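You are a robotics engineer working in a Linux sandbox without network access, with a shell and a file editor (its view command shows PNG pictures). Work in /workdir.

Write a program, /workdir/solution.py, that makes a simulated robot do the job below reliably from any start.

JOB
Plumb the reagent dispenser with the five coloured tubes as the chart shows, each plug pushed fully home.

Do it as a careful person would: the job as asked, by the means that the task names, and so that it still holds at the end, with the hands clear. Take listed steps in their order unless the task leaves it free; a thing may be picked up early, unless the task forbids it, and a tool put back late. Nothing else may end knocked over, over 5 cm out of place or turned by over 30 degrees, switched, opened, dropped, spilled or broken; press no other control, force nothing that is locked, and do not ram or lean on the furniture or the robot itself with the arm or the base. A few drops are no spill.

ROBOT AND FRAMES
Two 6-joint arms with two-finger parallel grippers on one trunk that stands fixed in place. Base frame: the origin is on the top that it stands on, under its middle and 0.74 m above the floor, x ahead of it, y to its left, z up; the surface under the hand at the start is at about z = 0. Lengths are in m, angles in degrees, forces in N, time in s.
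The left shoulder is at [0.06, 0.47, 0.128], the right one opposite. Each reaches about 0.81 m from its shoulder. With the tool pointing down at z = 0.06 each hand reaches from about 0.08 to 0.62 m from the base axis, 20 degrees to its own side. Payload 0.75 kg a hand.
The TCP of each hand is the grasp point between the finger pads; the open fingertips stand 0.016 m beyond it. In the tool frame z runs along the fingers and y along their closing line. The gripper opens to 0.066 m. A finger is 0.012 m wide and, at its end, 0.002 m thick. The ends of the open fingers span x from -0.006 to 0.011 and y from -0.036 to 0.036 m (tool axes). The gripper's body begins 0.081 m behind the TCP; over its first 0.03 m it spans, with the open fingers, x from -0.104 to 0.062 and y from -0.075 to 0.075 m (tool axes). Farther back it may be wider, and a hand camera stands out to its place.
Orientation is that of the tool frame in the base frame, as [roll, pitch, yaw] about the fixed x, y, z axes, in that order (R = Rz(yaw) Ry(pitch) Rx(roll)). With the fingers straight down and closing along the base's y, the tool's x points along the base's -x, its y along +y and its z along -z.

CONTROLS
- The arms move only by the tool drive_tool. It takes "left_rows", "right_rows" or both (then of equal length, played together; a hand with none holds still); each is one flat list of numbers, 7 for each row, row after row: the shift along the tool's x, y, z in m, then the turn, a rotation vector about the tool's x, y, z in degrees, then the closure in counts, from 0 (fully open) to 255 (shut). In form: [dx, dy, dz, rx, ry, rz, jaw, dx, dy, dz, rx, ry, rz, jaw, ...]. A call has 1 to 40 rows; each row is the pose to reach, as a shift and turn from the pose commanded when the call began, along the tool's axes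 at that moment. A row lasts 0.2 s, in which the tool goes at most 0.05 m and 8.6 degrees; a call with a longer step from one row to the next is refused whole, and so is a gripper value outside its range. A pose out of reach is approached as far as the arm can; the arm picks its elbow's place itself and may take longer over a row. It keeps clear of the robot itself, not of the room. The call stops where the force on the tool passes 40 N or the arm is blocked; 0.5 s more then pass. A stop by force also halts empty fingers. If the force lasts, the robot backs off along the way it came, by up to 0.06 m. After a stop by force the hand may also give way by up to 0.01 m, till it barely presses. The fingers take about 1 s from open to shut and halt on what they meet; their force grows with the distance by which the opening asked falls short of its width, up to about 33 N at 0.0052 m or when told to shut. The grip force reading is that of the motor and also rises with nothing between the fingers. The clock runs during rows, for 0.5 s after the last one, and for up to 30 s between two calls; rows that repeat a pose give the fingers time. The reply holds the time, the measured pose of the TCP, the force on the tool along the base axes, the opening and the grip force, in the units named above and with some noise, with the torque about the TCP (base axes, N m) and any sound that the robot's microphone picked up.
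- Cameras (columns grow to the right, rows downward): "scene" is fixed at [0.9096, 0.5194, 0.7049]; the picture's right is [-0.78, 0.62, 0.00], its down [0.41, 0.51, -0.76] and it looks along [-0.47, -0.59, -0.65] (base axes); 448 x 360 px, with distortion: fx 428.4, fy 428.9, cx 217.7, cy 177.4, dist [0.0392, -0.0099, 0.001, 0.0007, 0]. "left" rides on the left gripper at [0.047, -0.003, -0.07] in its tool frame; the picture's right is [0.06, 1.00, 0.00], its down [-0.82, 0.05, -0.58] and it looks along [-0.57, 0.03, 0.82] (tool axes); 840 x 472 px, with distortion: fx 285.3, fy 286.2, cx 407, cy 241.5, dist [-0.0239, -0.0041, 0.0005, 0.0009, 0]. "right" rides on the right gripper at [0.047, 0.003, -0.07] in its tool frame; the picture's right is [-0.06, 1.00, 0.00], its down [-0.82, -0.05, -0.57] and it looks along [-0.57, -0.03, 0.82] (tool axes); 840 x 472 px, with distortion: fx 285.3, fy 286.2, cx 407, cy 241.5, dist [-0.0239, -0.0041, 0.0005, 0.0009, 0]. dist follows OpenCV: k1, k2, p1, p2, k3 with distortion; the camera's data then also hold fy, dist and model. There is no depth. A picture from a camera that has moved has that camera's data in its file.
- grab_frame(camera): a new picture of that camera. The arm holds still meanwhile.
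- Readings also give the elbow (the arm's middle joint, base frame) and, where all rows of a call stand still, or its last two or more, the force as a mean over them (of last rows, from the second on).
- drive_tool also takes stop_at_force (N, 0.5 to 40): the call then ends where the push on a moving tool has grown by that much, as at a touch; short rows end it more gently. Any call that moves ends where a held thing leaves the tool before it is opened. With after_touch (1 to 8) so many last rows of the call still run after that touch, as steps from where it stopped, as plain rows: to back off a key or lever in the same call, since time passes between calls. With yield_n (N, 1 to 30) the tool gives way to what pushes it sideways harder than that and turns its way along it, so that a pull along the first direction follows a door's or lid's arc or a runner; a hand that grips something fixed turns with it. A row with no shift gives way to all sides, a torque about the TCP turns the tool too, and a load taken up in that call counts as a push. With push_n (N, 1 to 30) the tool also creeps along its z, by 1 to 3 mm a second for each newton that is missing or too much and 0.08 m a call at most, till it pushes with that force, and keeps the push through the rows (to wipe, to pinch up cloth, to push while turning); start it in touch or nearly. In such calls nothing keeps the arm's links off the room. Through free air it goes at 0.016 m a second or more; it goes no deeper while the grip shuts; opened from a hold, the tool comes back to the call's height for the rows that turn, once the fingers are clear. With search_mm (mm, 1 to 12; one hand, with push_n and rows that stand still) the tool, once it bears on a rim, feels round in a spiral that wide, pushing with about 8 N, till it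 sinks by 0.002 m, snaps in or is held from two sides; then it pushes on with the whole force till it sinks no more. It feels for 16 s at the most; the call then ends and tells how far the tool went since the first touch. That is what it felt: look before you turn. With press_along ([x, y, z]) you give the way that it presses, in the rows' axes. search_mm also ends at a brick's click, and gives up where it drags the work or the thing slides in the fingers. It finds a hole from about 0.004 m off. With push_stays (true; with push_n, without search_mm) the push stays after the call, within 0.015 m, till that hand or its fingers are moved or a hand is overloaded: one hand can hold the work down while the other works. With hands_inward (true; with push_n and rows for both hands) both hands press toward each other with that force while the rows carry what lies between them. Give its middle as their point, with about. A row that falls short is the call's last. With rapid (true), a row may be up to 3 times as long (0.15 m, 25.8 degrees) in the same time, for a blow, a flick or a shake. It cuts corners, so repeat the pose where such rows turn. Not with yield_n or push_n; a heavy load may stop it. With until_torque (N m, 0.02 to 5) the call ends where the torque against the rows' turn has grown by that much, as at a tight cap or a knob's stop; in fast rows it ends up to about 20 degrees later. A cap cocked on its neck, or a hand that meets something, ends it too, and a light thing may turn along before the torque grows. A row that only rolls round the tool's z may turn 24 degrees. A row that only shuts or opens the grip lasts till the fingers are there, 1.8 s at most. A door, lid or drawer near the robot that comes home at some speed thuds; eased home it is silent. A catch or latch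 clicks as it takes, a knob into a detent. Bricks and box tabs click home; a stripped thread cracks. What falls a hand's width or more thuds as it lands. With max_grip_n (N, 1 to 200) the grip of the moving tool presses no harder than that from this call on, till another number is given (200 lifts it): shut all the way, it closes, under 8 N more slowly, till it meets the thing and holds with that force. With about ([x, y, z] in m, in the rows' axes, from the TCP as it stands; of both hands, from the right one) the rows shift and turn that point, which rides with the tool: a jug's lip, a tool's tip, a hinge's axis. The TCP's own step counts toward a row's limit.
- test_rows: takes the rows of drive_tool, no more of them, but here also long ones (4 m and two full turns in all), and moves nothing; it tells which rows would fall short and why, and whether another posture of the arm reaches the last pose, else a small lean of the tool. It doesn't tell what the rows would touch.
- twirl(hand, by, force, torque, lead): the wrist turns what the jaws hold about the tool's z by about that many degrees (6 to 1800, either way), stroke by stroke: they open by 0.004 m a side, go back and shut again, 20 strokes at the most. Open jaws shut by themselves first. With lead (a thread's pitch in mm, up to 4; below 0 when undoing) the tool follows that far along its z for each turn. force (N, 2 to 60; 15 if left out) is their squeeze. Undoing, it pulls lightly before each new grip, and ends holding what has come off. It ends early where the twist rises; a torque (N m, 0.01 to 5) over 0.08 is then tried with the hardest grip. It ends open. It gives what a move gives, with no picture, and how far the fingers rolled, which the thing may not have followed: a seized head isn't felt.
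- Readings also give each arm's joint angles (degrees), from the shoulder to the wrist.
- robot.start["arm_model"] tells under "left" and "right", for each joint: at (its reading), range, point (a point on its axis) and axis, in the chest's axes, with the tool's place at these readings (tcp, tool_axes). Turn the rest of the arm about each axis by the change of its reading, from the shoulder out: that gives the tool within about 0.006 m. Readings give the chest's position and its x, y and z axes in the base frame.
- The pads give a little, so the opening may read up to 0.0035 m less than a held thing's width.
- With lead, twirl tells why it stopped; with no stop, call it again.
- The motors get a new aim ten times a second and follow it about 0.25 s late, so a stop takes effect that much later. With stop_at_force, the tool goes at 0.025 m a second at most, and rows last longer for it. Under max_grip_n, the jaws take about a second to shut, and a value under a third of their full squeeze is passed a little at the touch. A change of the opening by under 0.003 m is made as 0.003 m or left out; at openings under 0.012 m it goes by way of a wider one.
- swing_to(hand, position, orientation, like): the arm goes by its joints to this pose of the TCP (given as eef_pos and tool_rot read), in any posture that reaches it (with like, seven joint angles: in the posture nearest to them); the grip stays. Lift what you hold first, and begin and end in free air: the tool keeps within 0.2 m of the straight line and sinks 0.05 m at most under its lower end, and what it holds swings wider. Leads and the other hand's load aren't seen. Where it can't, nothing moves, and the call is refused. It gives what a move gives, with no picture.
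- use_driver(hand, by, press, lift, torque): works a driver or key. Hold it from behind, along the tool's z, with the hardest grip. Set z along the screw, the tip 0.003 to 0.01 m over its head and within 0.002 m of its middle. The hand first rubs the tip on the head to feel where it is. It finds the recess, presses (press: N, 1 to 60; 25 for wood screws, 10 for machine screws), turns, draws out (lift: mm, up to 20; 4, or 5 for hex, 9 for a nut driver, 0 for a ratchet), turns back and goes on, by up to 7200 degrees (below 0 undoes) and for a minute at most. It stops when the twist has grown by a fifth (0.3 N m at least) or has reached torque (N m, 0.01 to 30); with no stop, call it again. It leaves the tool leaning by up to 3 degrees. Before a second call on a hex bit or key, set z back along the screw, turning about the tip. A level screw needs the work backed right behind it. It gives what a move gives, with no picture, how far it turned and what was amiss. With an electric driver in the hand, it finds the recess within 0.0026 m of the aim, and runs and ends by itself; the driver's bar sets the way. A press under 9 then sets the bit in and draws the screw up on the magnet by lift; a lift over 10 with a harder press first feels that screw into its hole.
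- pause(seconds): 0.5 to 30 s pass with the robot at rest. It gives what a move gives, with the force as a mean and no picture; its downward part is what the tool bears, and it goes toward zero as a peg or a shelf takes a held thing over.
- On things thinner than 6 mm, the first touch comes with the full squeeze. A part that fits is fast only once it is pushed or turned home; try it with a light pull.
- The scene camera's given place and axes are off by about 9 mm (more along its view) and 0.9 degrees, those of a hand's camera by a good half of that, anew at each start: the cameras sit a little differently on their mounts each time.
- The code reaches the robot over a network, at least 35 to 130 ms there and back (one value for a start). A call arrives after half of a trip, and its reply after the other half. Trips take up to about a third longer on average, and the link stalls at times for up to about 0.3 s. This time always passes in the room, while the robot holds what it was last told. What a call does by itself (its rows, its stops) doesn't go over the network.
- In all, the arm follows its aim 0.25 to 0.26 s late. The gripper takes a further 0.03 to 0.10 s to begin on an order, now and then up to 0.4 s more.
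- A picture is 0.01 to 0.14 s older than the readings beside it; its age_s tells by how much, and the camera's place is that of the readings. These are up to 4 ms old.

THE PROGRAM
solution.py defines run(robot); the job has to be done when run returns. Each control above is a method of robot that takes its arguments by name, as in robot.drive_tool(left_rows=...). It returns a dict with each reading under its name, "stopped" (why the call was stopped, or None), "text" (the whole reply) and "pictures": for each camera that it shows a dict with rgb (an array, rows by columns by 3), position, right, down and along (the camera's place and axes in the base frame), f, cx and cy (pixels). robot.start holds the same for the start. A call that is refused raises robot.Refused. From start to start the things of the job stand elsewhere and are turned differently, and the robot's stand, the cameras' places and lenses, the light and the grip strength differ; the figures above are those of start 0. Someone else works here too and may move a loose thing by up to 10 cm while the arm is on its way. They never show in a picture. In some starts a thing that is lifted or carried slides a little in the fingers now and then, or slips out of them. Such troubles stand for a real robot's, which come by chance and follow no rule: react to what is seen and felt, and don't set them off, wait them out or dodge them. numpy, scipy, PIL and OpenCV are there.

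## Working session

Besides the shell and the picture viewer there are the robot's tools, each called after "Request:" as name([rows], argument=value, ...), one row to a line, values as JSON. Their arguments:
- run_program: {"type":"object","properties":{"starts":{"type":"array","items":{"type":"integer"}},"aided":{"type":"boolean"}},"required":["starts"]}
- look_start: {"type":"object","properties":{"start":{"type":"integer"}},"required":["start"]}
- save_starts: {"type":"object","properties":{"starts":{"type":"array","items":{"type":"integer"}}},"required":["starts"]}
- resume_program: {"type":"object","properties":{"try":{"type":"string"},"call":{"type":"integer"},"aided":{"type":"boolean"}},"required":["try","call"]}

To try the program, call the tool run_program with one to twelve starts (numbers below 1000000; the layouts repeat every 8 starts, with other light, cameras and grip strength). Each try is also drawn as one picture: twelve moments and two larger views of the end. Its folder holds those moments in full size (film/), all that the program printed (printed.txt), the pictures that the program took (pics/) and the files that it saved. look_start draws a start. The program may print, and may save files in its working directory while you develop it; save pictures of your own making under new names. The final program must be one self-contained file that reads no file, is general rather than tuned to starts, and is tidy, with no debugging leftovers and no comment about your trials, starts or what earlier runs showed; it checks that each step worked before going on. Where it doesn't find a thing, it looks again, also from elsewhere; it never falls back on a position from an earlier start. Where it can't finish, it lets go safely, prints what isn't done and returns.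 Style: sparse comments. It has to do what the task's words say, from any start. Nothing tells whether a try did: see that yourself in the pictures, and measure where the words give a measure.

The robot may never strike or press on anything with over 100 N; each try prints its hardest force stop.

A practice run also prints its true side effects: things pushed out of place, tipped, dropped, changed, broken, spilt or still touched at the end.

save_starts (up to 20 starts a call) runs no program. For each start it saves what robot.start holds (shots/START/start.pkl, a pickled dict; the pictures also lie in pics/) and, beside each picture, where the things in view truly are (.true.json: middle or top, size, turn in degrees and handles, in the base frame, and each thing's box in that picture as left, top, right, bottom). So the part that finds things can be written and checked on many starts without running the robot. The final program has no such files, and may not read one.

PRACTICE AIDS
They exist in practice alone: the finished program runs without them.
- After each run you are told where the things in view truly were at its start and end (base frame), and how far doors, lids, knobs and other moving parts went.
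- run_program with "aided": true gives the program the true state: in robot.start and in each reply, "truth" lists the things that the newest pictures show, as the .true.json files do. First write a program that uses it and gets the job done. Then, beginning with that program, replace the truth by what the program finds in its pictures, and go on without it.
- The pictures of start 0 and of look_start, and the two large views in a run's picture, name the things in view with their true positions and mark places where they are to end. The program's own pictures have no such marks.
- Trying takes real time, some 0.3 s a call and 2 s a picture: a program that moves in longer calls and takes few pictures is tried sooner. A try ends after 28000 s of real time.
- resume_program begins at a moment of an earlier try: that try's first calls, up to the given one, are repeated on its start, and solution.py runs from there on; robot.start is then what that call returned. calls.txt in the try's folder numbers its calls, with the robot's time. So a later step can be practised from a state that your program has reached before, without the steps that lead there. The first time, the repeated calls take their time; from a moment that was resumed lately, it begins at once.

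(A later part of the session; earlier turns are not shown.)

Request:
run_program(starts=[64,65,66,67,68,69,71])

```text
start 64: the program ran to its end; ended at 966 s after 569 calls; force stops 0; side effects: none; picture: runs/043_start64/film.png
truly, at the start (base frame, m): red tube middle [0.557, -0.225, 0.005]; red plug middle [0.486, -0.119, 0.008], turned -143.0 degrees; red plug middle [0.468, -0.147, 0.007], turned 134.0 degrees; yellow tube middle [0.462, 0.119, 0.003]; yellow plug middle [0.506, 0.009, 0.007], turned -62.0 degrees; yellow plug middle [0.471, 0.001, 0.007], turned -86.0 degrees; blue tube middle [0.563, 0.24, 0.003]; blue plug middle [0.581, 0.153, 0.007], turned -86.0 degrees; blue plug middle [0.545, 0.153, 0.007], turned -86.0 degrees; green tube middle [0.56, 0.034, 0.003]; green plug middle [0.587, -0.046, 0.007], turned -82.0 degrees; green plug middle [0.551, -0.049, 0.007], turned -72.0 degrees; orange tube middle [0.555, -0.241, 0.006]; orange plug middle [0.6, -0.163, 0.008], turned 153.0 degrees; orange plug middle [0.566, -0.154, 0.008], turned 158.0 degrees; rinse bottle middle [0.375, -0.157, 0.064], turned 90.0 degrees
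truly, at the end (base frame, m): red tube middle [0.369, -0.161, 0.139]; red plug middle [0.375, -0.036, 0.07], turned -95.0 degrees; red plug middle [0.376, -0.293, 0.129], turned -90.0 degrees; yellow tube middle [0.388, -0.1, 0.193]; yellow plug middle [0.375, -0.225, 0.129], turned -83.0 degrees; yellow plug middle [0.375, 0.0, 0.07], turned 33.0 degrees; blue tube middle [0.382, -0.093, 0.17]; blue plug middle [0.375, -0.073, 0.07], turned -90.0 degrees; blue plug middle [0.375, -0.156, 0.129], turned -38.0 degrees; green tube middle [0.334, 0.076, 0.135]; green plug middle [0.374, 0.036, 0.071], turned 90.0 degrees; green plug middle [0.375, 0.102, 0.084], turned -3.0 degrees; orange tube middle [0.406, 0.18, 0.14]; orange plug middle [0.375, 0.222, 0.116], turned -68.0 degrees; orange plug middle [0.375, 0.142, 0.082], turned -21.0 degrees; buffer bottle middle [0.376, -0.293, 0.064], turned 90.0 degrees
All five tubes are plumbed.

start 65: the program ran to its end; ended at 859 s after 486 calls; force stops 0; side effects: none; picture: runs/043_start65/film.png
truly, at the start (base frame, m): red tube middle [0.206, -0.223, 0.004]; red plug middle [0.25, -0.11, 0.007], turned -16.0 degrees; red plug middle [0.219, -0.098, 0.007], turned -13.0 degrees; yellow tube middle [0.262, 0.153, 0.003]; yellow plug middle [0.252, 0.033, 0.007], turned -48.0 degrees; yellow plug middle [0.219, 0.048, 0.007], turned -128.0 degrees; blue tube middle [0.327, 0.291, 0.003]; blue plug middle [0.333, 0.202, 0.007], turned -93.0 degrees; blue plug middle [0.298, 0.207, 0.007], turned -144.0 degrees; green tube middle [0.268, 0.034, 0.003]; green plug middle [0.243, -0.032, 0.007], turned -37.0 degrees; green plug middle [0.207, -0.025, 0.007], turned -123.0 degrees;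 orange tube middle [0.279, -0.289, 0.003]; orange plug middle [0.322, -0.211, 0.007], turned -96.0 degrees; orange plug middle [0.296, -0.204, 0.007], turned -120.0 degrees; rinse bottle middle [0.125, -0.107, 0.064], turned 90.0 degrees
truly, at the end (base frame, m): red tube middle [0.154, -0.101, 0.181]; red plug middle [0.125, 0.014, 0.07], turned -139.0 degrees; yellow tube middle [0.163, -0.062, 0.172]; yellow plug middle [0.125, 0.05, 0.07], turned -175.0 degrees; blue tube middle [0.154, -0.044, 0.157]; blue plug middle [0.125, -0.022, 0.07], turned -124.0 degrees; blue plug middle [0.125, -0.107, 0.129], turned -56.0 degrees; green tube middle [0.113, 0.11, 0.146]; green plug middle [0.125, 0.152, 0.082], turned 5.0 degrees; green plug middle [0.125, 0.086, 0.07], turned -28.0 degrees; orange tube middle [0.124, 0.217, 0.179]; orange plug middle [0.125, 0.192, 0.082], turned -71.0 degrees; orange plug middle [0.125, 0.272, 0.116], turned -142.0 degrees; buffer bottle middle [0.125, -0.243, 0.064], turned 90.0 degrees; dye bottle middle [0.125, -0.175, 0.064], turned 90.0 degrees
All five tubes are plumbed.

start 66: the program ran to its end; ended at 1129 s after 623 calls; force stops 0; side effects: none; picture: runs/043_start66/film.png
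truly, at the start (base frame, m): red tube middle [0.478, -0.254, 0.003]; red plug middle [0.501, -0.132, 0.007], turned -81.0 degrees; red plug middle [0.465, -0.131, 0.007], turned -81.0 degrees; yellow tube middle [0.48, 0.136, 0.003]; yellow plug middle [0.51, 0.022, 0.007], turned -68.0 degrees; yellow plug middle [0.475, 0.018, 0.007], turned -93.0 degrees; blue tube middle [0.556, 0.274, 0.003]; blue plug middle [0.562, 0.186, 0.007], turned -94.0 degrees; blue plug middle [0.527, 0.191, 0.007], turned -94.0 degrees; green tube middle [0.584, -0.021, 0.003]; green plug middle [0.574, -0.105, 0.007], turned -107.0 degrees; green plug middle [0.54, -0.093, 0.007], turned -98.0 degrees; orange tube middle [0.604, -0.29, 0.003]; orange plug middle [0.592, -0.202, 0.007], turned -63.0 degrees; orange plug middle [0.558, -0.214, 0.007], turned -67.0 degrees; dye bottle middle [0.375, -0.225, 0.064], turned 90.0 degrees
truly, at the end (base frame, m): red tube middle [0.387, -0.15, 0.194]; red plug middle [0.375, -0.293, 0.129], turned -87.0 degrees; red plug middle [0.375, -0.036, 0.07], turned -125.0 degrees; yellow tube middle [0.344, -0.114, 0.127]; yellow plug middle [0.375, -0.225, 0.129], turned -95.0 degrees; yellow plug middle [0.376, 0.0, 0.07], turned 147.0 degrees; blue tube middle [0.392, -0.093, 0.167]; blue plug middle [0.375, -0.072, 0.07], turned -98.0 degrees; blue plug middle [0.375, -0.156, 0.129], turned -30.0 degrees; green tube middle [0.4, 0.071, 0.151]; green plug middle [0.375, 0.036, 0.07], turned 61.0 degrees; green plug middle [0.375, 0.102, 0.082], turned 22.0 degrees; orange tube middle [0.395, 0.186, 0.12]; orange plug middle [0.375, 0.221, 0.116], turned -99.0 degrees; orange plug middle [0.375, 0.142, 0.082], turned -90.0 degrees;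 buffer bottle middle [0.375, -0.293, 0.064], turned 90.0 degrees
green tube: the arm did not get to its pose: it fell short
green tube: the arm did not get to its pose: it fell short
green tube: the arm did not get to its pose: it fell short
green tube: the arm did not get to its pose: it fell short
green tube: the arm did not get to its pose: it fell short
All five tubes are plumbed.

start 67: the program ran to its end; ended at 1191 s after 679 calls; force stops 2, the hardest at 40 N; side effects: none; picture: runs/043_start67/film.png
truly, at the start (base frame, m): red tube middle [0.484, -0.177, 0.003]; red plug middle [0.508, -0.055, 0.007], turned -81.0 degrees; red plug middle [0.472, -0.053, 0.007], turned -81.0 degrees; yellow tube middle [0.495, 0.207, 0.003]; yellow plug middle [0.494, 0.085, 0.007], turned -153.0 degrees; yellow plug middle [0.461, 0.099, 0.007], turned -173.0 degrees; blue tube middle [0.544, 0.256, 0.003]; blue plug middle [0.559, 0.169, 0.007], turned -88.0 degrees; blue plug middle [0.523, 0.17, 0.007], turned -88.0 degrees; green tube middle [0.566, 0.011, 0.003]; green plug middle [0.582, -0.072, 0.007], turned -90.0 degrees; green plug middle [0.546, -0.07, 0.007], turned -81.0 degrees; orange tube middle [0.564, -0.338, 0.003]; orange plug middle [0.567, -0.25, 0.007], turned -74.0 degrees; orange plug middle [0.531, -0.256, 0.007], turned -77.0 degrees; rinse bottle middle [0.375, -0.157, 0.064], turned 90.0 degrees
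truly, at the end (base frame, m): red tube middle [0.419, -0.157, 0.17]; red plug middle [0.375, -0.293, 0.129], turned -90.0 degrees; red plug middle [0.375, -0.037, 0.07], turned -116.0 degrees; yellow tube middle [0.422, -0.109, 0.167]; yellow plug middle [0.375, -0.001, 0.07], turned -110.0 degrees; yellow plug middle [0.375, -0.224, 0.129], turned -68.0 degrees; blue tube middle [0.382, -0.093, 0.17]; blue plug middle [0.375, -0.073, 0.07], turned -80.0 degrees; blue plug middle [0.375, -0.156, 0.129], turned -42.0 degrees; green tube middle [0.409, 0.083, 0.115]; green plug middle [0.375, 0.036, 0.07], turned -78.0 degrees; green plug middle [0.375, 0.102, 0.082], turned 63.0 degrees; orange tube middle [0.396, 0.195, 0.121]; orange plug middle [0.375, 0.221, 0.116], turned -121.0 degrees; orange plug middle [0.375, 0.142, 0.082], turned -96.0 degrees; buffer bottle middle [0.375, -0.292, 0.064], turned 90.0 degrees
green tube: the free plug is out of reach
green tube: a pose is out of reach
green tube: the arm did not get to its pose: stopped in row 23 (right hand): the force on the tool passed its limit at 40 N (the readings are from after the stop); the commanded pose is now the measured one
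green tube: the arm did not get to its pose: stopped in row 13 (right hand): the force on the tool passed its limit at 40 N (the readings are from after the stop); the commanded pose is now the measured one
green tube: no room to lay the plug down
green tube: the plug in valve OUT is not home
green tube: the fingers did not close on the plug
All five tubes are plumbed.

start 68: the program ran to its end; ended at 915 s after 510 calls; force stops 0; side effects: none; picture: runs/043_start68/film.png
truly, at the start (base frame, m): red tube middle [0.474, -0.253, 0.003]; red plug middle [0.497, -0.131, 0.007], turned -85.0 degrees; red plug middle [0.461, -0.13, 0.007], turned -78.0 degrees; yellow tube middle [0.49, 0.08, 0.003]; yellow plug middle [0.503, -0.041, 0.007], turned -94.0 degrees; yellow plug middle [0.468, -0.031, 0.007], turned -122.0 degrees; blue tube middle [0.532, 0.146, 0.003]; blue plug middle [0.56, 0.062, 0.007], turned -80.0 degrees; blue plug middle [0.524, 0.058, 0.007], turned -81.0 degrees; green tube middle [0.57, 0.021, 0.003]; green plug middle [0.6, -0.044, 0.007], turned -91.0 degrees; green plug middle [0.564, -0.044, 0.007], turned -174.0 degrees; orange tube middle [0.525, -0.28, 0.003]; orange plug middle [0.555, -0.197, 0.007], turned -93.0 degrees; orange plug middle [0.519, -0.191, 0.007], turned -94.0 degrees; tubing chart middle [0.205, -0.007, 0.133], turned 87.0 degrees
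truly, at the end (base frame, m): red tube middle [0.367, -0.152, 0.194]; red plug middle [0.375, -0.293, 0.129], turned -95.0 degrees; red plug middle [0.375, -0.036, 0.07], turned -99.0 degrees; yellow tube middle [0.349, -0.121, 0.134]; yellow plug middle [0.375, -0.225, 0.129], turned -30.0 degrees; yellow plug middle [0.375, 0.0, 0.07], turned -129.0 degrees; blue tube middle [0.385, -0.095, 0.17]; blue plug middle [0.375, -0.072, 0.07], turned -74.0 degrees; blue plug middle [0.375, -0.157, 0.129], turned -51.0 degrees; green tube middle [0.367, 0.052, 0.12]; green plug middle [0.375, 0.102, 0.082], turned -147.0 degrees; green plug middle [0.375, 0.036, 0.07], turned -152.0 degrees; orange tube middle [0.386, 0.158, 0.165]; orange plug middle [0.375, 0.142, 0.082], turned -68.0 degrees; orange plug middle [0.375, 0.222, 0.116], turned -123.0 degrees; buffer bottle middle [0.375, -0.293, 0.064], turned 90.0 degrees
All five tubes are plumbed.

start 69: the program ran to its end; ended at 914 s after 520 calls; force stops 0; side effects: none; picture: runs/043_start69/film.png
truly, at the start (base frame, m): red tube middle [0.478, -0.282, 0.003]; red plug middle [0.487, -0.158, 0.007], turned -74.0 degrees; red plug middle [0.451, -0.161, 0.007], turned -74.0 degrees; yellow tube middle [0.5, 0.025, 0.003]; yellow plug middle [0.508, -0.09, 0.007], turned -127.0 degrees; yellow plug middle [0.465, -0.093, 0.007], turned -97.0 degrees; blue tube middle [0.583, 0.234, 0.003]; blue plug middle [0.605, 0.148, 0.007], turned -84.0 degrees; blue plug middle [0.569, 0.146, 0.007], turned -83.0 degrees; green tube middle [0.575, 0.033, 0.003]; green plug middle [0.535, -0.049, 0.007], turned -123.0 degrees; green plug middle [0.49, 0.011, 0.007], turned 52.0 degrees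; orange tube middle [0.566, -0.215, 0.003]; orange plug middle [0.58, -0.127, 0.007], turned -82.0 degrees; orange plug middle [0.544, -0.129, 0.007], turned -85.0 degrees; rinse bottle middle [0.375, -0.157, 0.064], turned 90.0 degrees
truly, at the end (base frame, m): red tube middle [0.422, -0.157, 0.17]; red plug middle [0.376, -0.292, 0.129], turned -86.0 degrees; red plug middle [0.375, -0.036, 0.07], turned -130.0 degrees; yellow tube middle [0.385, -0.109, 0.143]; yellow plug middle [0.375, -0.224, 0.129], turned -120.0 degrees; yellow plug middle [0.375, 0.0, 0.07], turned -134.0 degrees; blue tube middle [0.386, -0.087, 0.151]; blue plug middle [0.375, -0.072, 0.07], turned -90.0 degrees; blue plug middle [0.375, -0.156, 0.129], turned -48.0 degrees; green tube middle [0.344, 0.089, 0.105]; green plug middle [0.375, 0.103, 0.082], turned 180.0 degrees; green plug middle [0.375, 0.036, 0.07], turned -19.0 degrees; orange tube middle [0.403, 0.188, 0.132]; orange plug middle [0.375, 0.222, 0.116], turned -90.0 degrees; orange plug middle [0.375, 0.142, 0.082], turned -108.0 degrees; buffer bottle middle [0.375, -0.293, 0.064], turned 90.0 degrees
All five tubes are plumbed.

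start 71: the program ran to its end; ended at 962 s after 537 calls; force stops 0; side effects: none; picture: runs/043_start71/film.png
truly, at the start (base frame, m): red tube middle [0.201, -0.162, 0.003]; red plug middle [0.239, -0.047, 0.007], turned -106.0 degrees; red plug middle [0.204, -0.037, 0.007], turned -100.0 degrees; yellow tube middle [0.258, 0.143, 0.003]; yellow plug middle [0.252, 0.024, 0.007], turned -100.0 degrees; yellow plug middle [0.217, 0.033, 0.007], turned -108.0 degrees; blue tube middle [0.296, 0.29, 0.003]; blue plug middle [0.344, 0.215, 0.007], turned -66.0 degrees; blue plug middle [0.31, 0.202, 0.007], turned -65.0 degrees; green tube middle [0.344, 0.051, 0.003]; green plug middle [0.333, -0.032, 0.007], turned -108.0 degrees; green plug middle [0.299, -0.02, 0.007], turned -99.0 degrees; orange tube middle [0.346, -0.198, 0.003]; orange plug middle [0.316, -0.114, 0.007], turned -50.0 degrees; orange plug middle [0.285, -0.133, 0.007], turned -55.0 degrees; rinse bottle middle [0.125, -0.107, 0.064], turned 90.0 degrees
truly, at the end (base frame, m): red tube middle [0.107, -0.099, 0.196]; red plug middle [0.125, -0.243, 0.129], turned -72.0 degrees; red plug middle [0.125, 0.014, 0.07], turned -94.0 degrees; yellow tube middle [0.157, -0.05, 0.182]; yellow plug middle [0.125, 0.05, 0.07], turned 175.0 degrees; yellow plug middle [0.124, -0.175, 0.129], turned -60.0 degrees; blue tube middle [0.13, -0.044, 0.174]; blue plug middle [0.125, -0.022, 0.07], turned -130.0 degrees; blue plug middle [0.125, -0.107, 0.129], turned -68.0 degrees; green tube middle [0.154, 0.121, 0.136]; green plug middle [0.125, 0.086, 0.07], turned -124.0 degrees; green plug middle [0.125, 0.152, 0.082], turned 6.0 degrees; orange tube middle [0.145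, 0.247, 0.12]; orange plug middle [0.125, 0.272, 0.116], turned -93.0 degrees; orange plug middle [0.125, 0.192, 0.082], turned -71.0 degrees; buffer bottle middle [0.125, -0.243, 0.064], turned 90.0 degrees
yellow tube: the fingers did not close on the plug
All five tubes are plumbed.
```

```bash
cd /workdir; ls runs/043_start64 runs/043_start64/film; cat runs/043_start64/printed.txt; grep -n "HOME" src/*.py; grep -c . runs/043_start64/calls.txt; grep -n -i "snap" runs/043_start64/calls.txt | cut -c1-200; sed -n 1,10p runs/043_start64/calls.txt | cut -c1-250
```

```text
runs/043_start64:
calls.txt
film
film.png
pics
printed.txt
solution.py

runs/043_start64/film:
00_0s.png
01_33s.png
02_61s.png
03_121s.png
04_172s.png
05_220s.png
06_309s.png
07_391s.png
08_541s.png
09_748s.png
10_831s.png
11_966s.png
All five tubes are plumbed.
src/p7_survey.py:5:HOME, CLEARLY_HOME = 0.002, 0.0014
src/p7_survey.py:221:        while pending := [port for port, heights in readings.items() if tries[port] < 4 and len(heights) < 3 and not 0 < len(heights) == sum(h < CLEARLY_HOME for h in heights)]:
src/p9_job.py:430:        if not (snapped if height is None else height < HOME and (snapped or not fresh)):
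src/p9_job.py:572:            if height is not None and height > HOME:
569
1 1.7 s swing_to
2 4.3 s drive_tool
3 5.1 s swing_to
4 7.6 s drive_tool
5 7.7 s grab_frame
6 10.2 s drive_tool
7 10.3 s grab_frame
8 12.4 s drive_tool
9 12.4 s grab_frame
10 14.7 s drive_tool
```

View /workdir/runs/043_start64/film.png

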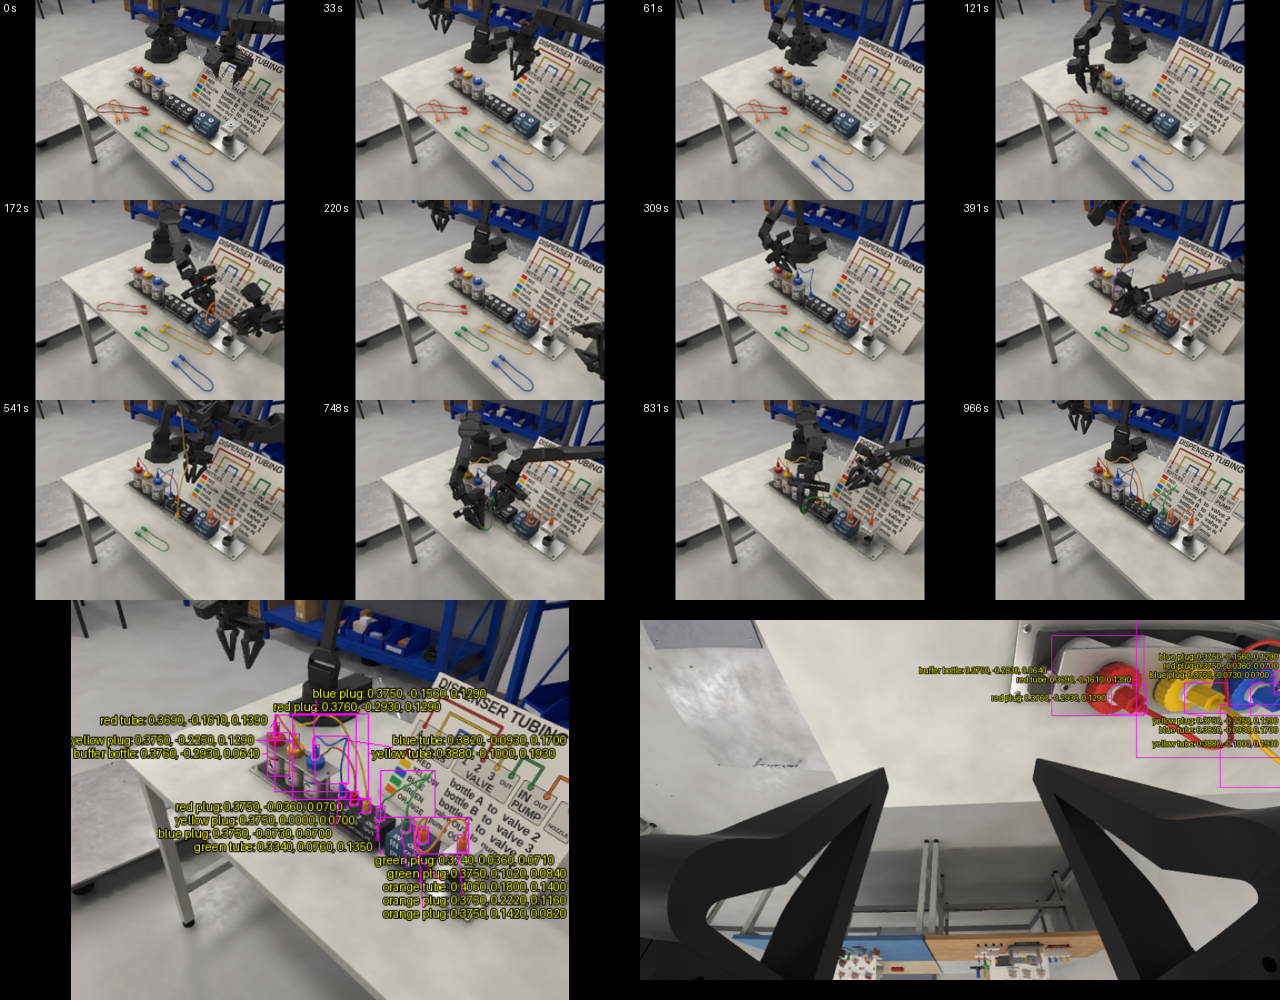

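```bash
cd /workdir; cat src/p7_survey.py; sed -n 1,264p src/p4_plugs.py
```

```text
# ---------------------------------------------------------------- getting to know the bench

HOME, CLEARLY_HOME = 0.002, 0.0014


class Survey:
    """Finds the dispenser, the chart and the tubes, and calibrates the arms on the way."""

    def __init__(self, link, room):
        self.link, self.room, self.views, self.decoys = link, room, [], {}

    @staticmethod
    def parked(arm):
        return arm.nominal.solve(Pose((0.36, 0.44 if arm.side == "left" else -0.44, 0.26), ry(170)))

    def park(self, arm):
        if np.abs(self.parked(arm) - arm.q).max() > 5:
            self.room.go({arm: self.parked(arm)}, drags=(0.0005, 0.0015, 1.0))

    def view(self, arm, postures):
        """A picture from the first of the postures that the arm can get to, or None."""
        for q in postures[:4]:
            with contextlib.suppress(Trouble):
                self.room.go({arm: q}, drags=(0.0005,))
                arm.grip(FULL_GAP)
                return arm.look()
        return None

    def make_way(self, arm):
        """Parks the other arm, if it can."""
        with contextlib.suppress(Trouble):
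            self.park(self.room.other(arm))

    @staticmethod
    def new_postures(arm, postures, eyes=None):
        """The postures, first those that are far from these eyes, or else from the arm's earlier sightings."""
        if eyes is None:
            novelty = cdist(postures, [q for q, _, _ in arm.sightings]).min(1) / 60
        else:
            novelty = cdist((arm.chain.tool(postures) @ arm.mount).p, eyes + [9 * UP]).min(1) / 0.15
        return postures[np.argsort(-np.minimum(novelty, 1), kind="stable")]

    def first_sight(self, arm):
        """Looks for the dispenser, first where the arm believes it to be."""
        side = 0.08 if arm.side == "left" else -0.12
        elsewhere = [self.room.base.out((x, y + side, 0.06)) for y in (0, -side) for x in (0.25, 0.4, 0.12)]
        for target in [np.array([0, side, 0.06]), np.array([0.02, 0, 0.06])] + elsewhere:
            postures = self.room.viewpoints(arm, target, (0.27, 0.34), (60, 90), count=3000)
            view = self.view(arm, postures[np.abs(arm.chain.tool(postures).R[:, 1, 1]) > 0.85])
            if view is None:
                continue
            base = arm.chain.shoulder @ arm.nominal.shoulder.inverse()
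            frame, score = find_dispenser(view.at(base.inverse() @ view.pose))
            if score > 12:
                arm.stand_in(frame)
                view.pose = arm.tool @ arm.mount
                if arm.sight(view):
                    return
                arm.stand_in(base.inverse())
        raise Trouble("the dispenser was not found")

    def calibrate(self, arm):
        self.first_sight(arm)
        side = 1 if arm.side == "left" else -1
        for x, y in itertools.islice(itertools.cycle(((0, 0), (0.03, 0.15), (0.08, 0.04), (0.08, 0.14))), 10):
            target = np.array([x, side * y - 0.03, 0.12 if side * y < -0.06 and x < 0.05 else 0.065])
            view = self.view(arm, self.new_postures(arm, self.room.viewpoints(arm, target, (0.24, 0.32), (60, 90))))
            if view is not None and arm.sight(view):
                self.views.append(view)
            if len(arm.sightings) >= 5:
                return
        raise Trouble("the dispenser could not be seen well enough")

    def study_chart(self, arm, scene):
        """Finds the chart and returns what it says."""
        views = list(self.views)
        frame, score = find_chart(views + [scene], Pose((-0.25, 0.05, 0)), 0.25)
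        for attempt in range(8):
            target = frame.out(on_chart([self.room.random.uniform(-0.1, 0.1) if attempt else -0.03], [0.17]))[0]
            if score < 12 and attempt % 2:
                target = np.array([-0.25, self.room.random.uniform(-0.15, 0.2), 0.15])
            if attempt in (3, 6):
                arm = self.room.other(arm)
                self.make_way(arm)
            far = 0.12 - target[0]
            postures = self.room.viewpoints(arm, target, (far, far + 0.15), (10, 60), (130, 230), 6000)
            view = self.view(arm, self.new_postures(arm, postures, [view.pose.p for view in views[len(self.views):]]))
            if view is None:
                continue
            views.append(view)
            frame, score = find_chart(views, Pose((-0.25, 0.05, 0)), 0.25)
            wanted = read_chart(views, frame)
            if wanted:
                self.room.chart = [part.placed(frame) for part in CHART]
                for colour, swatch in zip(COLOURS, frame.out(on_chart([KEY_ACROSS] * len(KEY_UP), KEY_UP))):
                    caps = [mouth(port) - 0.013 * UP for port in wanted[colour] if port.startswith("bottle")]
                    self.decoys[colour] = [(swatch, 0.025)] + [(cap, CAP_RADIUS) for cap in caps]
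                return wanted
        raise Trouble("the chart could not be read")

    def begin(self):
        """Returns the two ports of each colour."""
        left, right = self.room.arms
        frame, _ = find_dispenser(View(self.link.robot.start["pictures"]["scene"]))
        for arm in self.room.arms:
            arm.stand_in(frame)
        for arm in self.room.arms:
            self.park(arm)
        scene = self.link.picture("scene")
        frame, _ = find_dispenser(scene)
        for arm in self.room.arms:
            arm.stand_in(frame)
        self.calibrate(left)
        self.park(left)
        right.stand_in(self.room.base.inverse())
        self.calibrate(right)
        return self.study_chart(right, scene.at(self.room.base @ scene.pose))

    def find_tubes(self):
        """Returns the plugs of each colour, and the pairs of colours of which the first had better be taken before the second."""
        g = grid(x=np.arange(0.08, 0.23, 0.03), y=np.arange(-0.42, 0.37, 0.03))
        views = self.views + list(self.cover(lambda: np.c_[g["x"], g["y"], 0 * g["x"]], self.views, (55, 90), 0.07))
        plugs, self.views = {colour: self.plugs_in(views, colour) for colour in COLOURS}, []
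        votes = collections.Counter(pair for view in views for pair, count in crossings(view, self.room.screens()).items() if count >= 5)
        outermost = {colour: max([0] + [plug.frame.p[0] for plug in found]) for colour, found in plugs.items()}
        return plugs, [(a, b) for a, b in votes if votes[a, b] > 1 and (votes[b, a] < 2 or outermost[a] > outermost[b])]

    def plugs_in(self, views, colour):
        seated = [(seat_frame(port, 0).p, 0.012) for port, fitted in self.room.plugged.items() if fitted == colour]
        return find_plugs(views, colour, self.room.on_bench, self.room.screens(), self.decoys[colour] + seated)[:2]

    def look_at(self, target, earlier):
        """A picture of the target by the nearer arm, from elsewhere than the earlier views; None if there's no way."""
        for arm in sorted(self.room.arms, key=lambda a: norm(a.chain.shoulder.p - target)):
            self.make_way(arm)
            postures = self.room.viewpoints(arm, target, (0.22, 0.32), (50, 90), count=2500)
            view = self.view(arm, self.new_postures(arm, postures, [view.pose.p for view in earlier]))
            if view is not None:
                return view
        return None

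    def search(self, colour, guess):
        """Looks over the bench, first around the guess; yields the loose plugs of the colour as the pictures come."""
        spots = [np.array([x, y, 0.01]) for x in (0.14, -0.06) for y in (-0.33, -0.11, 0.11, 0.33)]
        views = []
        for target in [guess, guess] + sorted(spots, key=lambda spot: norm(spot - guess)):
            view = self.look_at(target, views)
            if view is not None:
                views = self.views = views[-2:] + [view]
                if len(views) > 1:
                    yield self.plugs_in(views, colour)

    def litter(self, places):
        """The share of the table around each place that was covered with tubes at the last search."""
        g = grid(x=np.arange(-30, 31, 2), y=np.arange(-30, 31, 2), z=(3,))
        points = places[:, None] * [1, 1, 0] + 0.001 * np.c_[g["x"], g["y"], g["z"]]
        shares = [np.zeros(len(places))]
        for view in self.views:
            uv = view.project(points)
            shares.append(np.mean(view.shows(uv) & np.any([sample(view.layer(colour), uv) > 0.5 for colour in COLOURS], 0), 1))
        return np.max(shares, 0)

    def best_view(self, targets, distances, steepness, gain, least):
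        """A picture of one of the targets for which `gain` is greatest; None if that stays under `least`."""
        options = []
        for arm, target in itertools.product(self.room.arms, targets):
            postures = self.room.viewpoints(arm, target, distances, steepness, count=4000)
            other = self.room.other(arm)
            effort = np.abs(other.q - self.parked(other)).max() / 1000
            options += [(gain(arm.outlook(q)) / (1 + effort + np.abs(q - arm.q).max() / 1000), arm, q) for q in postures[::len(postures) // 40 + 1]]
        for _, arm, q in sorted((option for option in options if option[0] > least), key=lambda option: -option[0])[:4]:
            self.make_way(arm)
            view = self.view(arm, [q])
            if view is not None:
                return view
        return None

    def cover(self, spots, earlier, steepness, least):
        """Yields pictures that, with the earlier ones, show from several sides the places that `spots` gives."""
        views, screens = list(earlier), self.room.screens()
        for _ in range(8):
            points = spots()
            points = points[self.room.random.permutation(len(points))[:300]]
            if len(points) < 30:
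                return
            sights = [(in_sight(view, points, screens), unit(points - view.pose.p)) for view in views]
            need = 0.55 ** sum((seen for seen, _ in sights), np.zeros(len(points)))

            def gain(view):
                rays = unit(points - view.pose.p)
                fresh = np.min([need] + [need * np.where(seen, norm(np.cross(rays, old)) / 0.6, 1) for seen, old in sights], 0)
                return np.mean(fresh * in_sight(view, points, [RACK]))

            view = self.best_view([np.average(points, 0, need), *points[np.argsort(-need)[:2]]], (0.24, 0.36), steepness, gain, least)
            if view is None:
                return
            views.append(view)
            yield view

    def trace(self):
        """Looks at the fitted tubes, to learn where they run."""
        thicket = self.room.thicket
        for view in self.cover(lambda: np.vstack([np.zeros((0, 3)), *thicket.cells.values()]), [], (20, 90), 0.14):
            thicket.carve(view, self.room.screens())

    def gauge(self):
        """How high each plug stands in its port, seen from close by and low down; None for those that can't be seen so."""
        readings, eyes, screens = {port: [] for port in self.room.plugged}, collections.defaultdict(list), self.room.screens()

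        def worth(view, port):
            middle = seat_frame(port, 0).p
            toward = view.pose.p - middle
            front = middle + 0.012 * unit(toward * [1, 1, 0]) + np.array([[-0.008], [0.008]]) * UP
            new = all(angle(toward, eye - middle) > 20 for eye in eyes[port])
            plain = self.room.thicket.distance(np.linspace(middle + 0.035 * unit(toward), view.pose.p, 15)).min() > 0.003
            return new * in_sight(view, front, screens, 0.2).all() * (angle(toward, UP) > 58) * (1.3 - 2 * norm(toward) - 0.6 * (not plain))

        tries = collections.Counter()
        while pending := [port for port, heights in readings.items() if tries[port] < 4 and len(heights) < 3 and not 0 < len(heights) == sum(h < CLEARLY_HOME for h in heights)]:
            tries[pending[0]] += 1
            view = self.best_view([seat_frame(pending[0], 0).p], (0.12, 0.19), (0, 30),
                                  lambda outlook: worth(outlook, pending[0]) and sum(worth(outlook, port) for port in pending), 0.1)
            for port in [port for port in pending if view is not None and worth(view, port)]:
                eyes[port].append(view.pose.p)
                height = standing_height(view.at(sight_port(view, port, self.room.plugged, []).frame), port, self.room.plugged[port])
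                readings[port].append(np.inf if height is None else height)
        return {port: np.median(heights) if heights else None for port, heights in readings.items()}


# ---------------------------------------------------------------- plugs in pictures

def hexagon(z):
    return BODY_RADIUS * level(30 + 60 * np.arange(6)) + z * UP


def plug_edges(eye, colour, near=False):
    """The outline of a plug for an eye at this place in the plug's frame; from near, its facets and its nose too."""
    ring = hexagon(0)
    following = np.roll(ring, -1, 0)
    facing = unit(ring + following) @ eye > BODY_RADIUS * np.cos(np.pi / 6)
    outline, creases = [], []
    for k in range(6):
        line = (ring[k] + np.linspace(-0.85, 0.85, 12)[:, None] * BODY_HALF * UP, np.tile(UP, (12, 1)))
        if facing[k] or facing[k - 1]:
            (outline if facing[k] != facing[k - 1] else creases).append(line)
        for end in (-1, 1):
            line = (ring[k] + np.linspace(0.12, 0.88, 8)[:, None] * (following[k] - ring[k]) + end * BODY_HALF * UP,
                    np.tile(unit(following[k] - ring[k]), (8, 1)))
            if facing[k] != (end * eye[2] > BODY_HALF):
                outline.append(line)
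            elif facing[k] and end * eye[2] > BODY_HALF + 0.06 * norm(eye):
                creases.append(line)
    hull = Post((0, 0), BODY_RADIUS + 0.0005, (-BODY_HALF - 0.001, BODY_HALF + 0.001))
    tail = Post((0, 0), SLEEVE.radius + 0.0008, (SLEEVE.z[0] - 0.004, SLEEVE.z[1]))
    tube = Post((0, 0), TUBE_RADIUS + 0.001, (SLEEVE.z[0] - 0.01, SLEEVE.z[0] - 0.0005))
    layer = f"{colour} tint" if near else colour

    def against(edges, *parts):
        return edges.only(~hidden_by(parts, eye, eye + 3 * (edges.points - eye)))

    body = against(Edges(*map(np.vstack, zip(*outline or [(np.zeros((0, 3)),) * 2])), np.zeros(3), layer, 1), tail)
    groups = [body.only(~NOSE.hides(eye, body.points)), against(Edges(*post_outline(SLEEVE, eye, 20), layer, 1, 0.5), hull, tube)]
    if near:
        groups.append(against(Edges(*post_outline(NOSE, eye, 20), WHITE, 0, 0.5), hull))
        groups += [Edges(*line, np.zeros(3), SHADE, 0, 0.7) for line in creases]
    return groups


def plug_frame(centre, axis, top=UP):
    """A plug with this axis and with a flat toward `top`; arrays allowed."""
    axis = unit(axis)
    y = unit(np.cross(axis, top) + [0, 1e-9, 0])
    return Pose(centre, np.stack([np.cross(y, axis), y, axis], -1))


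class Plug:
    """`clutter` tells how much of other tubes lies where fingers would close on the plug."""

    def __init__(self, colour, frame, clutter=0.0):
        self.colour, self.frame, self.clutter = colour, frame, clutter

    @property
    def axis(self):
        return self.frame.R[:, 2]

    @property
    def lean(self):
        """For a held plug, the angle from the fingers to its nose, toward the camera."""
        return np.degrees(np.arctan2(self.axis[0], self.axis[2]))

    def tipped(self, lean):
        return Plug(self.colour, Pose(self.frame.p, ry(lean - self.lean) @ self.frame.R))

    @property
    def lying(self):
        return self.frame.p[2] < 0.0105 and abs(self.axis[2]) < 0.15


PATCH = np.stack(np.meshgrid(*[np.arange(-24, 25) * 0.001] * 2), -1)


def plug_templates(axes):
    """Weights on PATCH that favour a plug's colour inside its silhouette; the axes are given in the patch's frame."""
    along = unit(axes[:, :2] + 1e-6)[:, None, None]
    flat, deep = norm(axes[:, :2])[:, None, None], axes[:, 2, None, None]
    u, v = np.sum(PATCH * along, -1), np.abs(PATCH[..., 0] * along[..., 1] - PATCH[..., 1] * along[..., 0])

    def part(z, radius, grown=0.0):
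        bulge = np.abs(deep) * np.sqrt(np.maximum(radius ** 2 - v * v, 0)) + grown
        return (v < radius + grown) & (u > z[0] * flat - bulge) & (u < z[1] * flat + bulge)

    body, near = (part((-BODY_HALF, BODY_HALF), 0.0075, grown) for grown in (0, 0.004))
    sleeve, nose = part(SLEEVE.z, SLEEVE.radius) & ~body, part(NOSE.z, NOSE.radius) & (~body | (deep < 0))
    weights = np.select([nose, body, sleeve, near & ~part((-0.03, 0), 0.0045)], [-2.0, 1.0, 2.0, -1.0], 0)
    return (weights / np.abs(weights).sum((1, 2), keepdims=True)).reshape(len(axes), -1).astype(np.float32)


def plug_scores(view, colour, centres, axes, screens=DISPENSER[1:6]):
    """How well a plug matches at each of these nearby centres with each axis, from -1 to 1."""
    ray = unit(centres[0] - view.pose.p)
    right = unit(np.cross(view.pose.R[:, 1], ray))
    basis = np.array([right, np.cross(ray, right), ray])
    points = centres[:, None] + PATCH.reshape(-1, 2) @ basis[:2]
    uv = view.project(points)
    shown = view.shows(uv) & ~hidden_by(screens, view.pose.p, points[0] - 0.02 * ray)
    return (shown * (2 * sample(view.layer(colour), uv).clip(0, 1) - 1)).astype(np.float32) @ plug_templates(axes @ basis.T).T


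def blobs(view, colour):
    """Rays through the thick patches of the colour, each with the distance at which it would be a plug."""
    thick = cv2.distanceTransform(((view.layer(colour) > 0.5) & ~view.mask).astype(np.uint8), cv2.DIST_L2, 5)
    thick = cv2.GaussianBlur(thick, (0, 0), 1.5)
    rows, columns = np.nonzero((thick >= cv2.dilate(thick, np.ones((7, 7)))) & (thick > 2.5))
    uv, radii, keep = np.c_[columns, rows].astype(float), thick[rows, columns], []
    for k in np.argsort(-radii)[:200]:
        if all(norm(uv[k] - uv[j]) > 1.3 * radii[j] for j in keep):
            keep.append(k)
    if not keep:
        return []
    rays = view.rays(uv[keep])
    return list(zip(rays, BODY_FLAT * view.focal[0] / radii[keep] / (rays @ view.pose.R[:, 2]) ** 1.5))


def plug_places(views, colour, possible, decoys):
    """Where plugs may be: where a blob's ray meets the table, or the ray of a blob in another view."""
    def fits(distance, expected):
        return 0.55 < distance / expected < 1.6

    rays = [(view.pose.p, ray, far) for view in views for ray, far in blobs(view, colour)
            if far < 0.9 and all(norm(np.cross(ray, spot - view.pose.p)) > radius for spot, radius in decoys)]
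    places = [eye + ray * (BODY_FLAT - eye[2]) / ray[2] for eye, ray, far in rays if ray[2] < -0.15 and fits((BODY_FLAT - eye[2]) / ray[2], far)]
    for (a, u, u_far), (b, v, v_far) in itertools.combinations(rays, 2):
        if norm(a - b) > 0.02 and u @ v < 0.99:
            s, t = np.linalg.lstsq(np.c_[u, -v], b - a, rcond=None)[0]
            middle = (a + s * u + b + t * v) / 2
            if fits(s, u_far) and fits(t, v_far) and norm(a + s * u - middle) < 0.004 and middle[2] > 0.012:
                places.append(middle)
    return spaced(filter(possible, places), 0.005)


def match_plug(views, colour, place):
    """The best plug near the place, with its score in each view."""
    lying = place[2] < 0.012
    g = grid(yaw=np.arange(0, 360, 10 if lying else 15), dip=(0,) if lying else (-25, 0, 20, 40, 58, 72, 84))
    axes = (rz(g["yaw"]) @ ry(g["dip"]))[..., 0]
    g = grid(x=(0, -2, 2, -4, 4), y=(0, -2, 2, -4, 4), z=(0,) if lying else (0, -3, 3))
    centres = place + 0.001 * np.c_[g["x"], g["y"], g["z"]]
    scores = np.array([plug_scores(view, colour, centres, axes) for view in views])
    i, j = np.unravel_index(np.argmax(scores.sum(0)), scores.shape[1:])
    return plug_frame(centres[i], axes[j]), scores[:, i, j]


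def refine_plug(views, colour, frame, metres, degrees, reaches=(5, 4, 3, 2, 2), near=False):
    """Fits a plug's outline; the leeway is given along and about the plug's own axes."""
    axes = np.kron(np.eye(2), frame.R)
    return fit_frame(views, lambda eye: plug_edges(eye, colour, near), frame, frame.p, axes @ spread(metres, degrees) @ axes.T, reaches)


def refine_any_roll(views, colour, frame, metres, degrees):
    """The better of two close fits: with the hexagon as it is, and turned by half a facet."""
    rough = refine_plug(views, colour, frame, metres, degrees, (8, 6, 4)).frame
    return max((refine_plug(views, colour, rough @ Pose(R=rz(roll)), metres, degrees, (4, 4, 3, 2, 2), True) for roll in (0, 30)),
               key=lambda fit: fit.match)


def fit_held(view, plug):
    """A close fit of the plug in the fingers, for a view that stands in the tool's frame."""
    along = plug.frame.p + 0.001 * np.array([0, -2, 2, -4, 4, -6, 6, -9, 9])[:, None] * plug.axis
    start = Pose(along[np.argmax(plug_scores(view, plug.colour, along, plug.axis[None], ()))], plug.frame.R)
    rough = refine_plug([view], plug.colour, start, 0.003, 2, (8, 6, 4)).frame
    fits = [refine_plug([view], plug.colour, Pose(rough.p, ry(tip) @ rough.R @ rz(roll)), 0.003, 10, (4, 3, 2, 2, 1.5), True)
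            for tip in (0, -12, 12) for roll in (0, 30)]
    return max(fits, key=lambda fit: fit.match - 0.004 * angle(fit.frame.R[:, 2], plug.axis))


def clutter(view, colour, frame):
    g = grid(y=np.arange(-18, 19, 1.5), z=np.arange(-12, 13, 2))
    points = frame.out(0.001 * np.c_[np.full(len(g["y"]), -4), g["y"], g["z"]])
    own = Post((0, 0), BODY_RADIUS + 0.002, (-0.02, 0.02), frame).hides(view.pose.p, points)
    uv = view.project(points)
    return sum(np.mean((sample(view.layer(name), uv) > 0.5) & ~(own & (name == colour))) for name in COLOURS)


def find_plugs(views, colour, possible, screens, decoys):
    """The plugs of the colour at places that pass the test `possible` and aren't behind the screens, the clearest first.

    `decoys` are the middles and radii of other things of that colour.
    """
    found = []
    for place in plug_places(views, colour, possible, decoys):
        seeing = [view for view in views if view.shows(view.project(place), 6) and not hidden_by(screens, view.pose.p, place[None])[0]]
        if seeing:
            frame, scores = match_plug(seeing, colour, place)
            if scores.max() > 0.5 and np.sum(scores > 0.35) >= (1 if place[2] < 0.012 else 2):
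                found.append((scores.sum(), Plug(colour, frame), [view for view, score in zip(seeing, scores) if score > 0.35]))
    plugs = []
    for _, plug, seeing in sorted(found, key=lambda item: -item[0] - 0.1 * item[1].lying):
        eye = seeing[0].pose.p
        if all(norm(np.cross(unit(p.frame.p - eye), plug.frame.p - eye)) > 0.011 for p in plugs):
            leeway = ((0.001, 0.002, 0.002), (8, 3, 3)) if plug.lying else (0.003, (12, 12, 20))
            frame = refine_plug(seeing, colour, plug.frame, *leeway).frame
            plugs.append(Plug(colour, frame, min(clutter(view, colour, frame) for view in seeing)))
    return plugs


def follow_plug(plug, view):
    """The plug as one more picture shows it, or None if it has gone."""
    g = grid(x=np.arange(-12, 13, 2), y=np.arange(-12, 13, 2))
    shifts = 0.001 * np.c_[g["x"], g["y"]] @ (np.eye(3)[:2] if plug.lying else view.pose.R.T[:2])
    centres = plug.frame.p + shifts[np.argsort(norm(shifts))]
    axes = (rz(np.array([0, -10, 10, -20, 20]) * plug.lying) @ plug.frame.R)[..., 2]
    scores = plug_scores(view, plug.colour, centres, axes)
    i, j = np.unravel_index(np.argmax(scores), scores.shape)
    if scores[i, j] < 0.35:
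        return None
    if plug.lying:
        start = plug_frame(centres[i] * [1, 1, 0] + BODY_FLAT * UP, axes[j] * [1, 1, 0])
        return Plug(plug.colour, refine_plug([view], plug.colour, start, (0.0005, 0.003, 0.003), (8, 1, 3), (8, 6, 4, 3, 2)).frame)
    return Plug(plug.colour, refine_any_roll([view], plug.colour, Pose(centres[i], plug.frame.R), 0.005, (4, 4, 20)).frame)


def hanging_tube(views, plug, top, length=0.15, step=0.007):
    """The course of the tube by which the plug hangs from `top`: traced near the plug, and straight from there."""
    gaps = [view.gaps(plug.colour) for view in views]
    kicks = 0.22 * np.array(list(itertools.product((-1, 0, 1), repeat=3)))
    lines, costs = plug.frame.out([(SLEEVE.z[0] + step) * UP, SLEEVE.z[0] * UP])[None], np.zeros(1)
    for _ in range(int(length / step)):
        ahead = unit(lines[:, -1:] - lines[:, -2:-1])
        ways = unit(ahead + kicks)
        tips = lines[:, -1:] + step * ways
        costs = costs[:, None] + 4 * norm(ways - ahead) ** 2 - ways[..., 2]
        for view, gap in zip(views, gaps):
            uv = view.project(tips)
            costs += np.where(view.shows(uv), sample(gap, uv).clip(0, 6), 1.0)
        order = np.argsort(costs, axis=None)
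        _, first = np.unique(np.round(tips.reshape(-1, 3)[order] / 0.001), axis=0, return_index=True)
        line, kick = np.unravel_index(order[np.sort(first)[:500]], costs.shape)
        lines, costs = np.concatenate([lines[line], tips[line, kick, None]], 1), costs[line, kick]
    return Cord(np.vstack([lines[0], dense(np.array([lines[0, -1], top]), step)]))


def seat_frame(port, degrees):
    """The frame of a plug that is home in the port, with its x toward this heading."""
    x = level(degrees)
    return plug_frame(mouth(port) + BODY_HALF * UP + 0 * x, 0 * x - UP, x)


def standing_height(view, port, colour):
    """How far the plug in the port is from being home, or None if the picture shows none there."""
    seat = seat_frame(port, heading(view.pose.p - mouth(port)))
    centres = seat.p + 0.001 * np.arange(10)[:, None] * UP
    scores = plug_scores(view, colour, centres, -UP[None])
    fit = refine_any_roll([view], colour, Pose(centres[np.argmax(scores)], seat.R), (0.0003, 0.0003, 0.003), (1, 1, 20))
    return fit.frame.p[2] - seat.p[2] if scores.max() > 0.3 and fit.share > 0.3 else None


def crossings(view, screens):
    """For each two colours, how many pixels show the first between two stretches of the second, down on the table."""
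    g = grid(heading=np.arange(0, 180, 12), metres=(0.006, 0.009, 0.013))
    steps, counts = level(g["heading"]) * g["metres"][:, None], collections.Counter()
    for upper in COLOURS:
        uv = np.argwhere((view.layer(upper) > 0.6) & ~view.mask)[:, ::-1]
        if len(uv):
            places = view.on_level(uv, 0.006)
            places = places[(BENCH.distance(places) < 0) & (norm(places - view.pose.p) < 0.45)]
            places = places[~hidden_by(screens, view.pose.p, places)]
            ahead, behind = (view.project(places[:, None] + sign * steps) for sign in (-1, 1))
            for lower in COLOURS:
                between = (sample(view.layer(lower), ahead) > 0.6) & (sample(view.layer(lower), behind) > 0.6)
                counts[upper, lower] += (upper != lower) * int(between.any(1).sum())
    return counts
```

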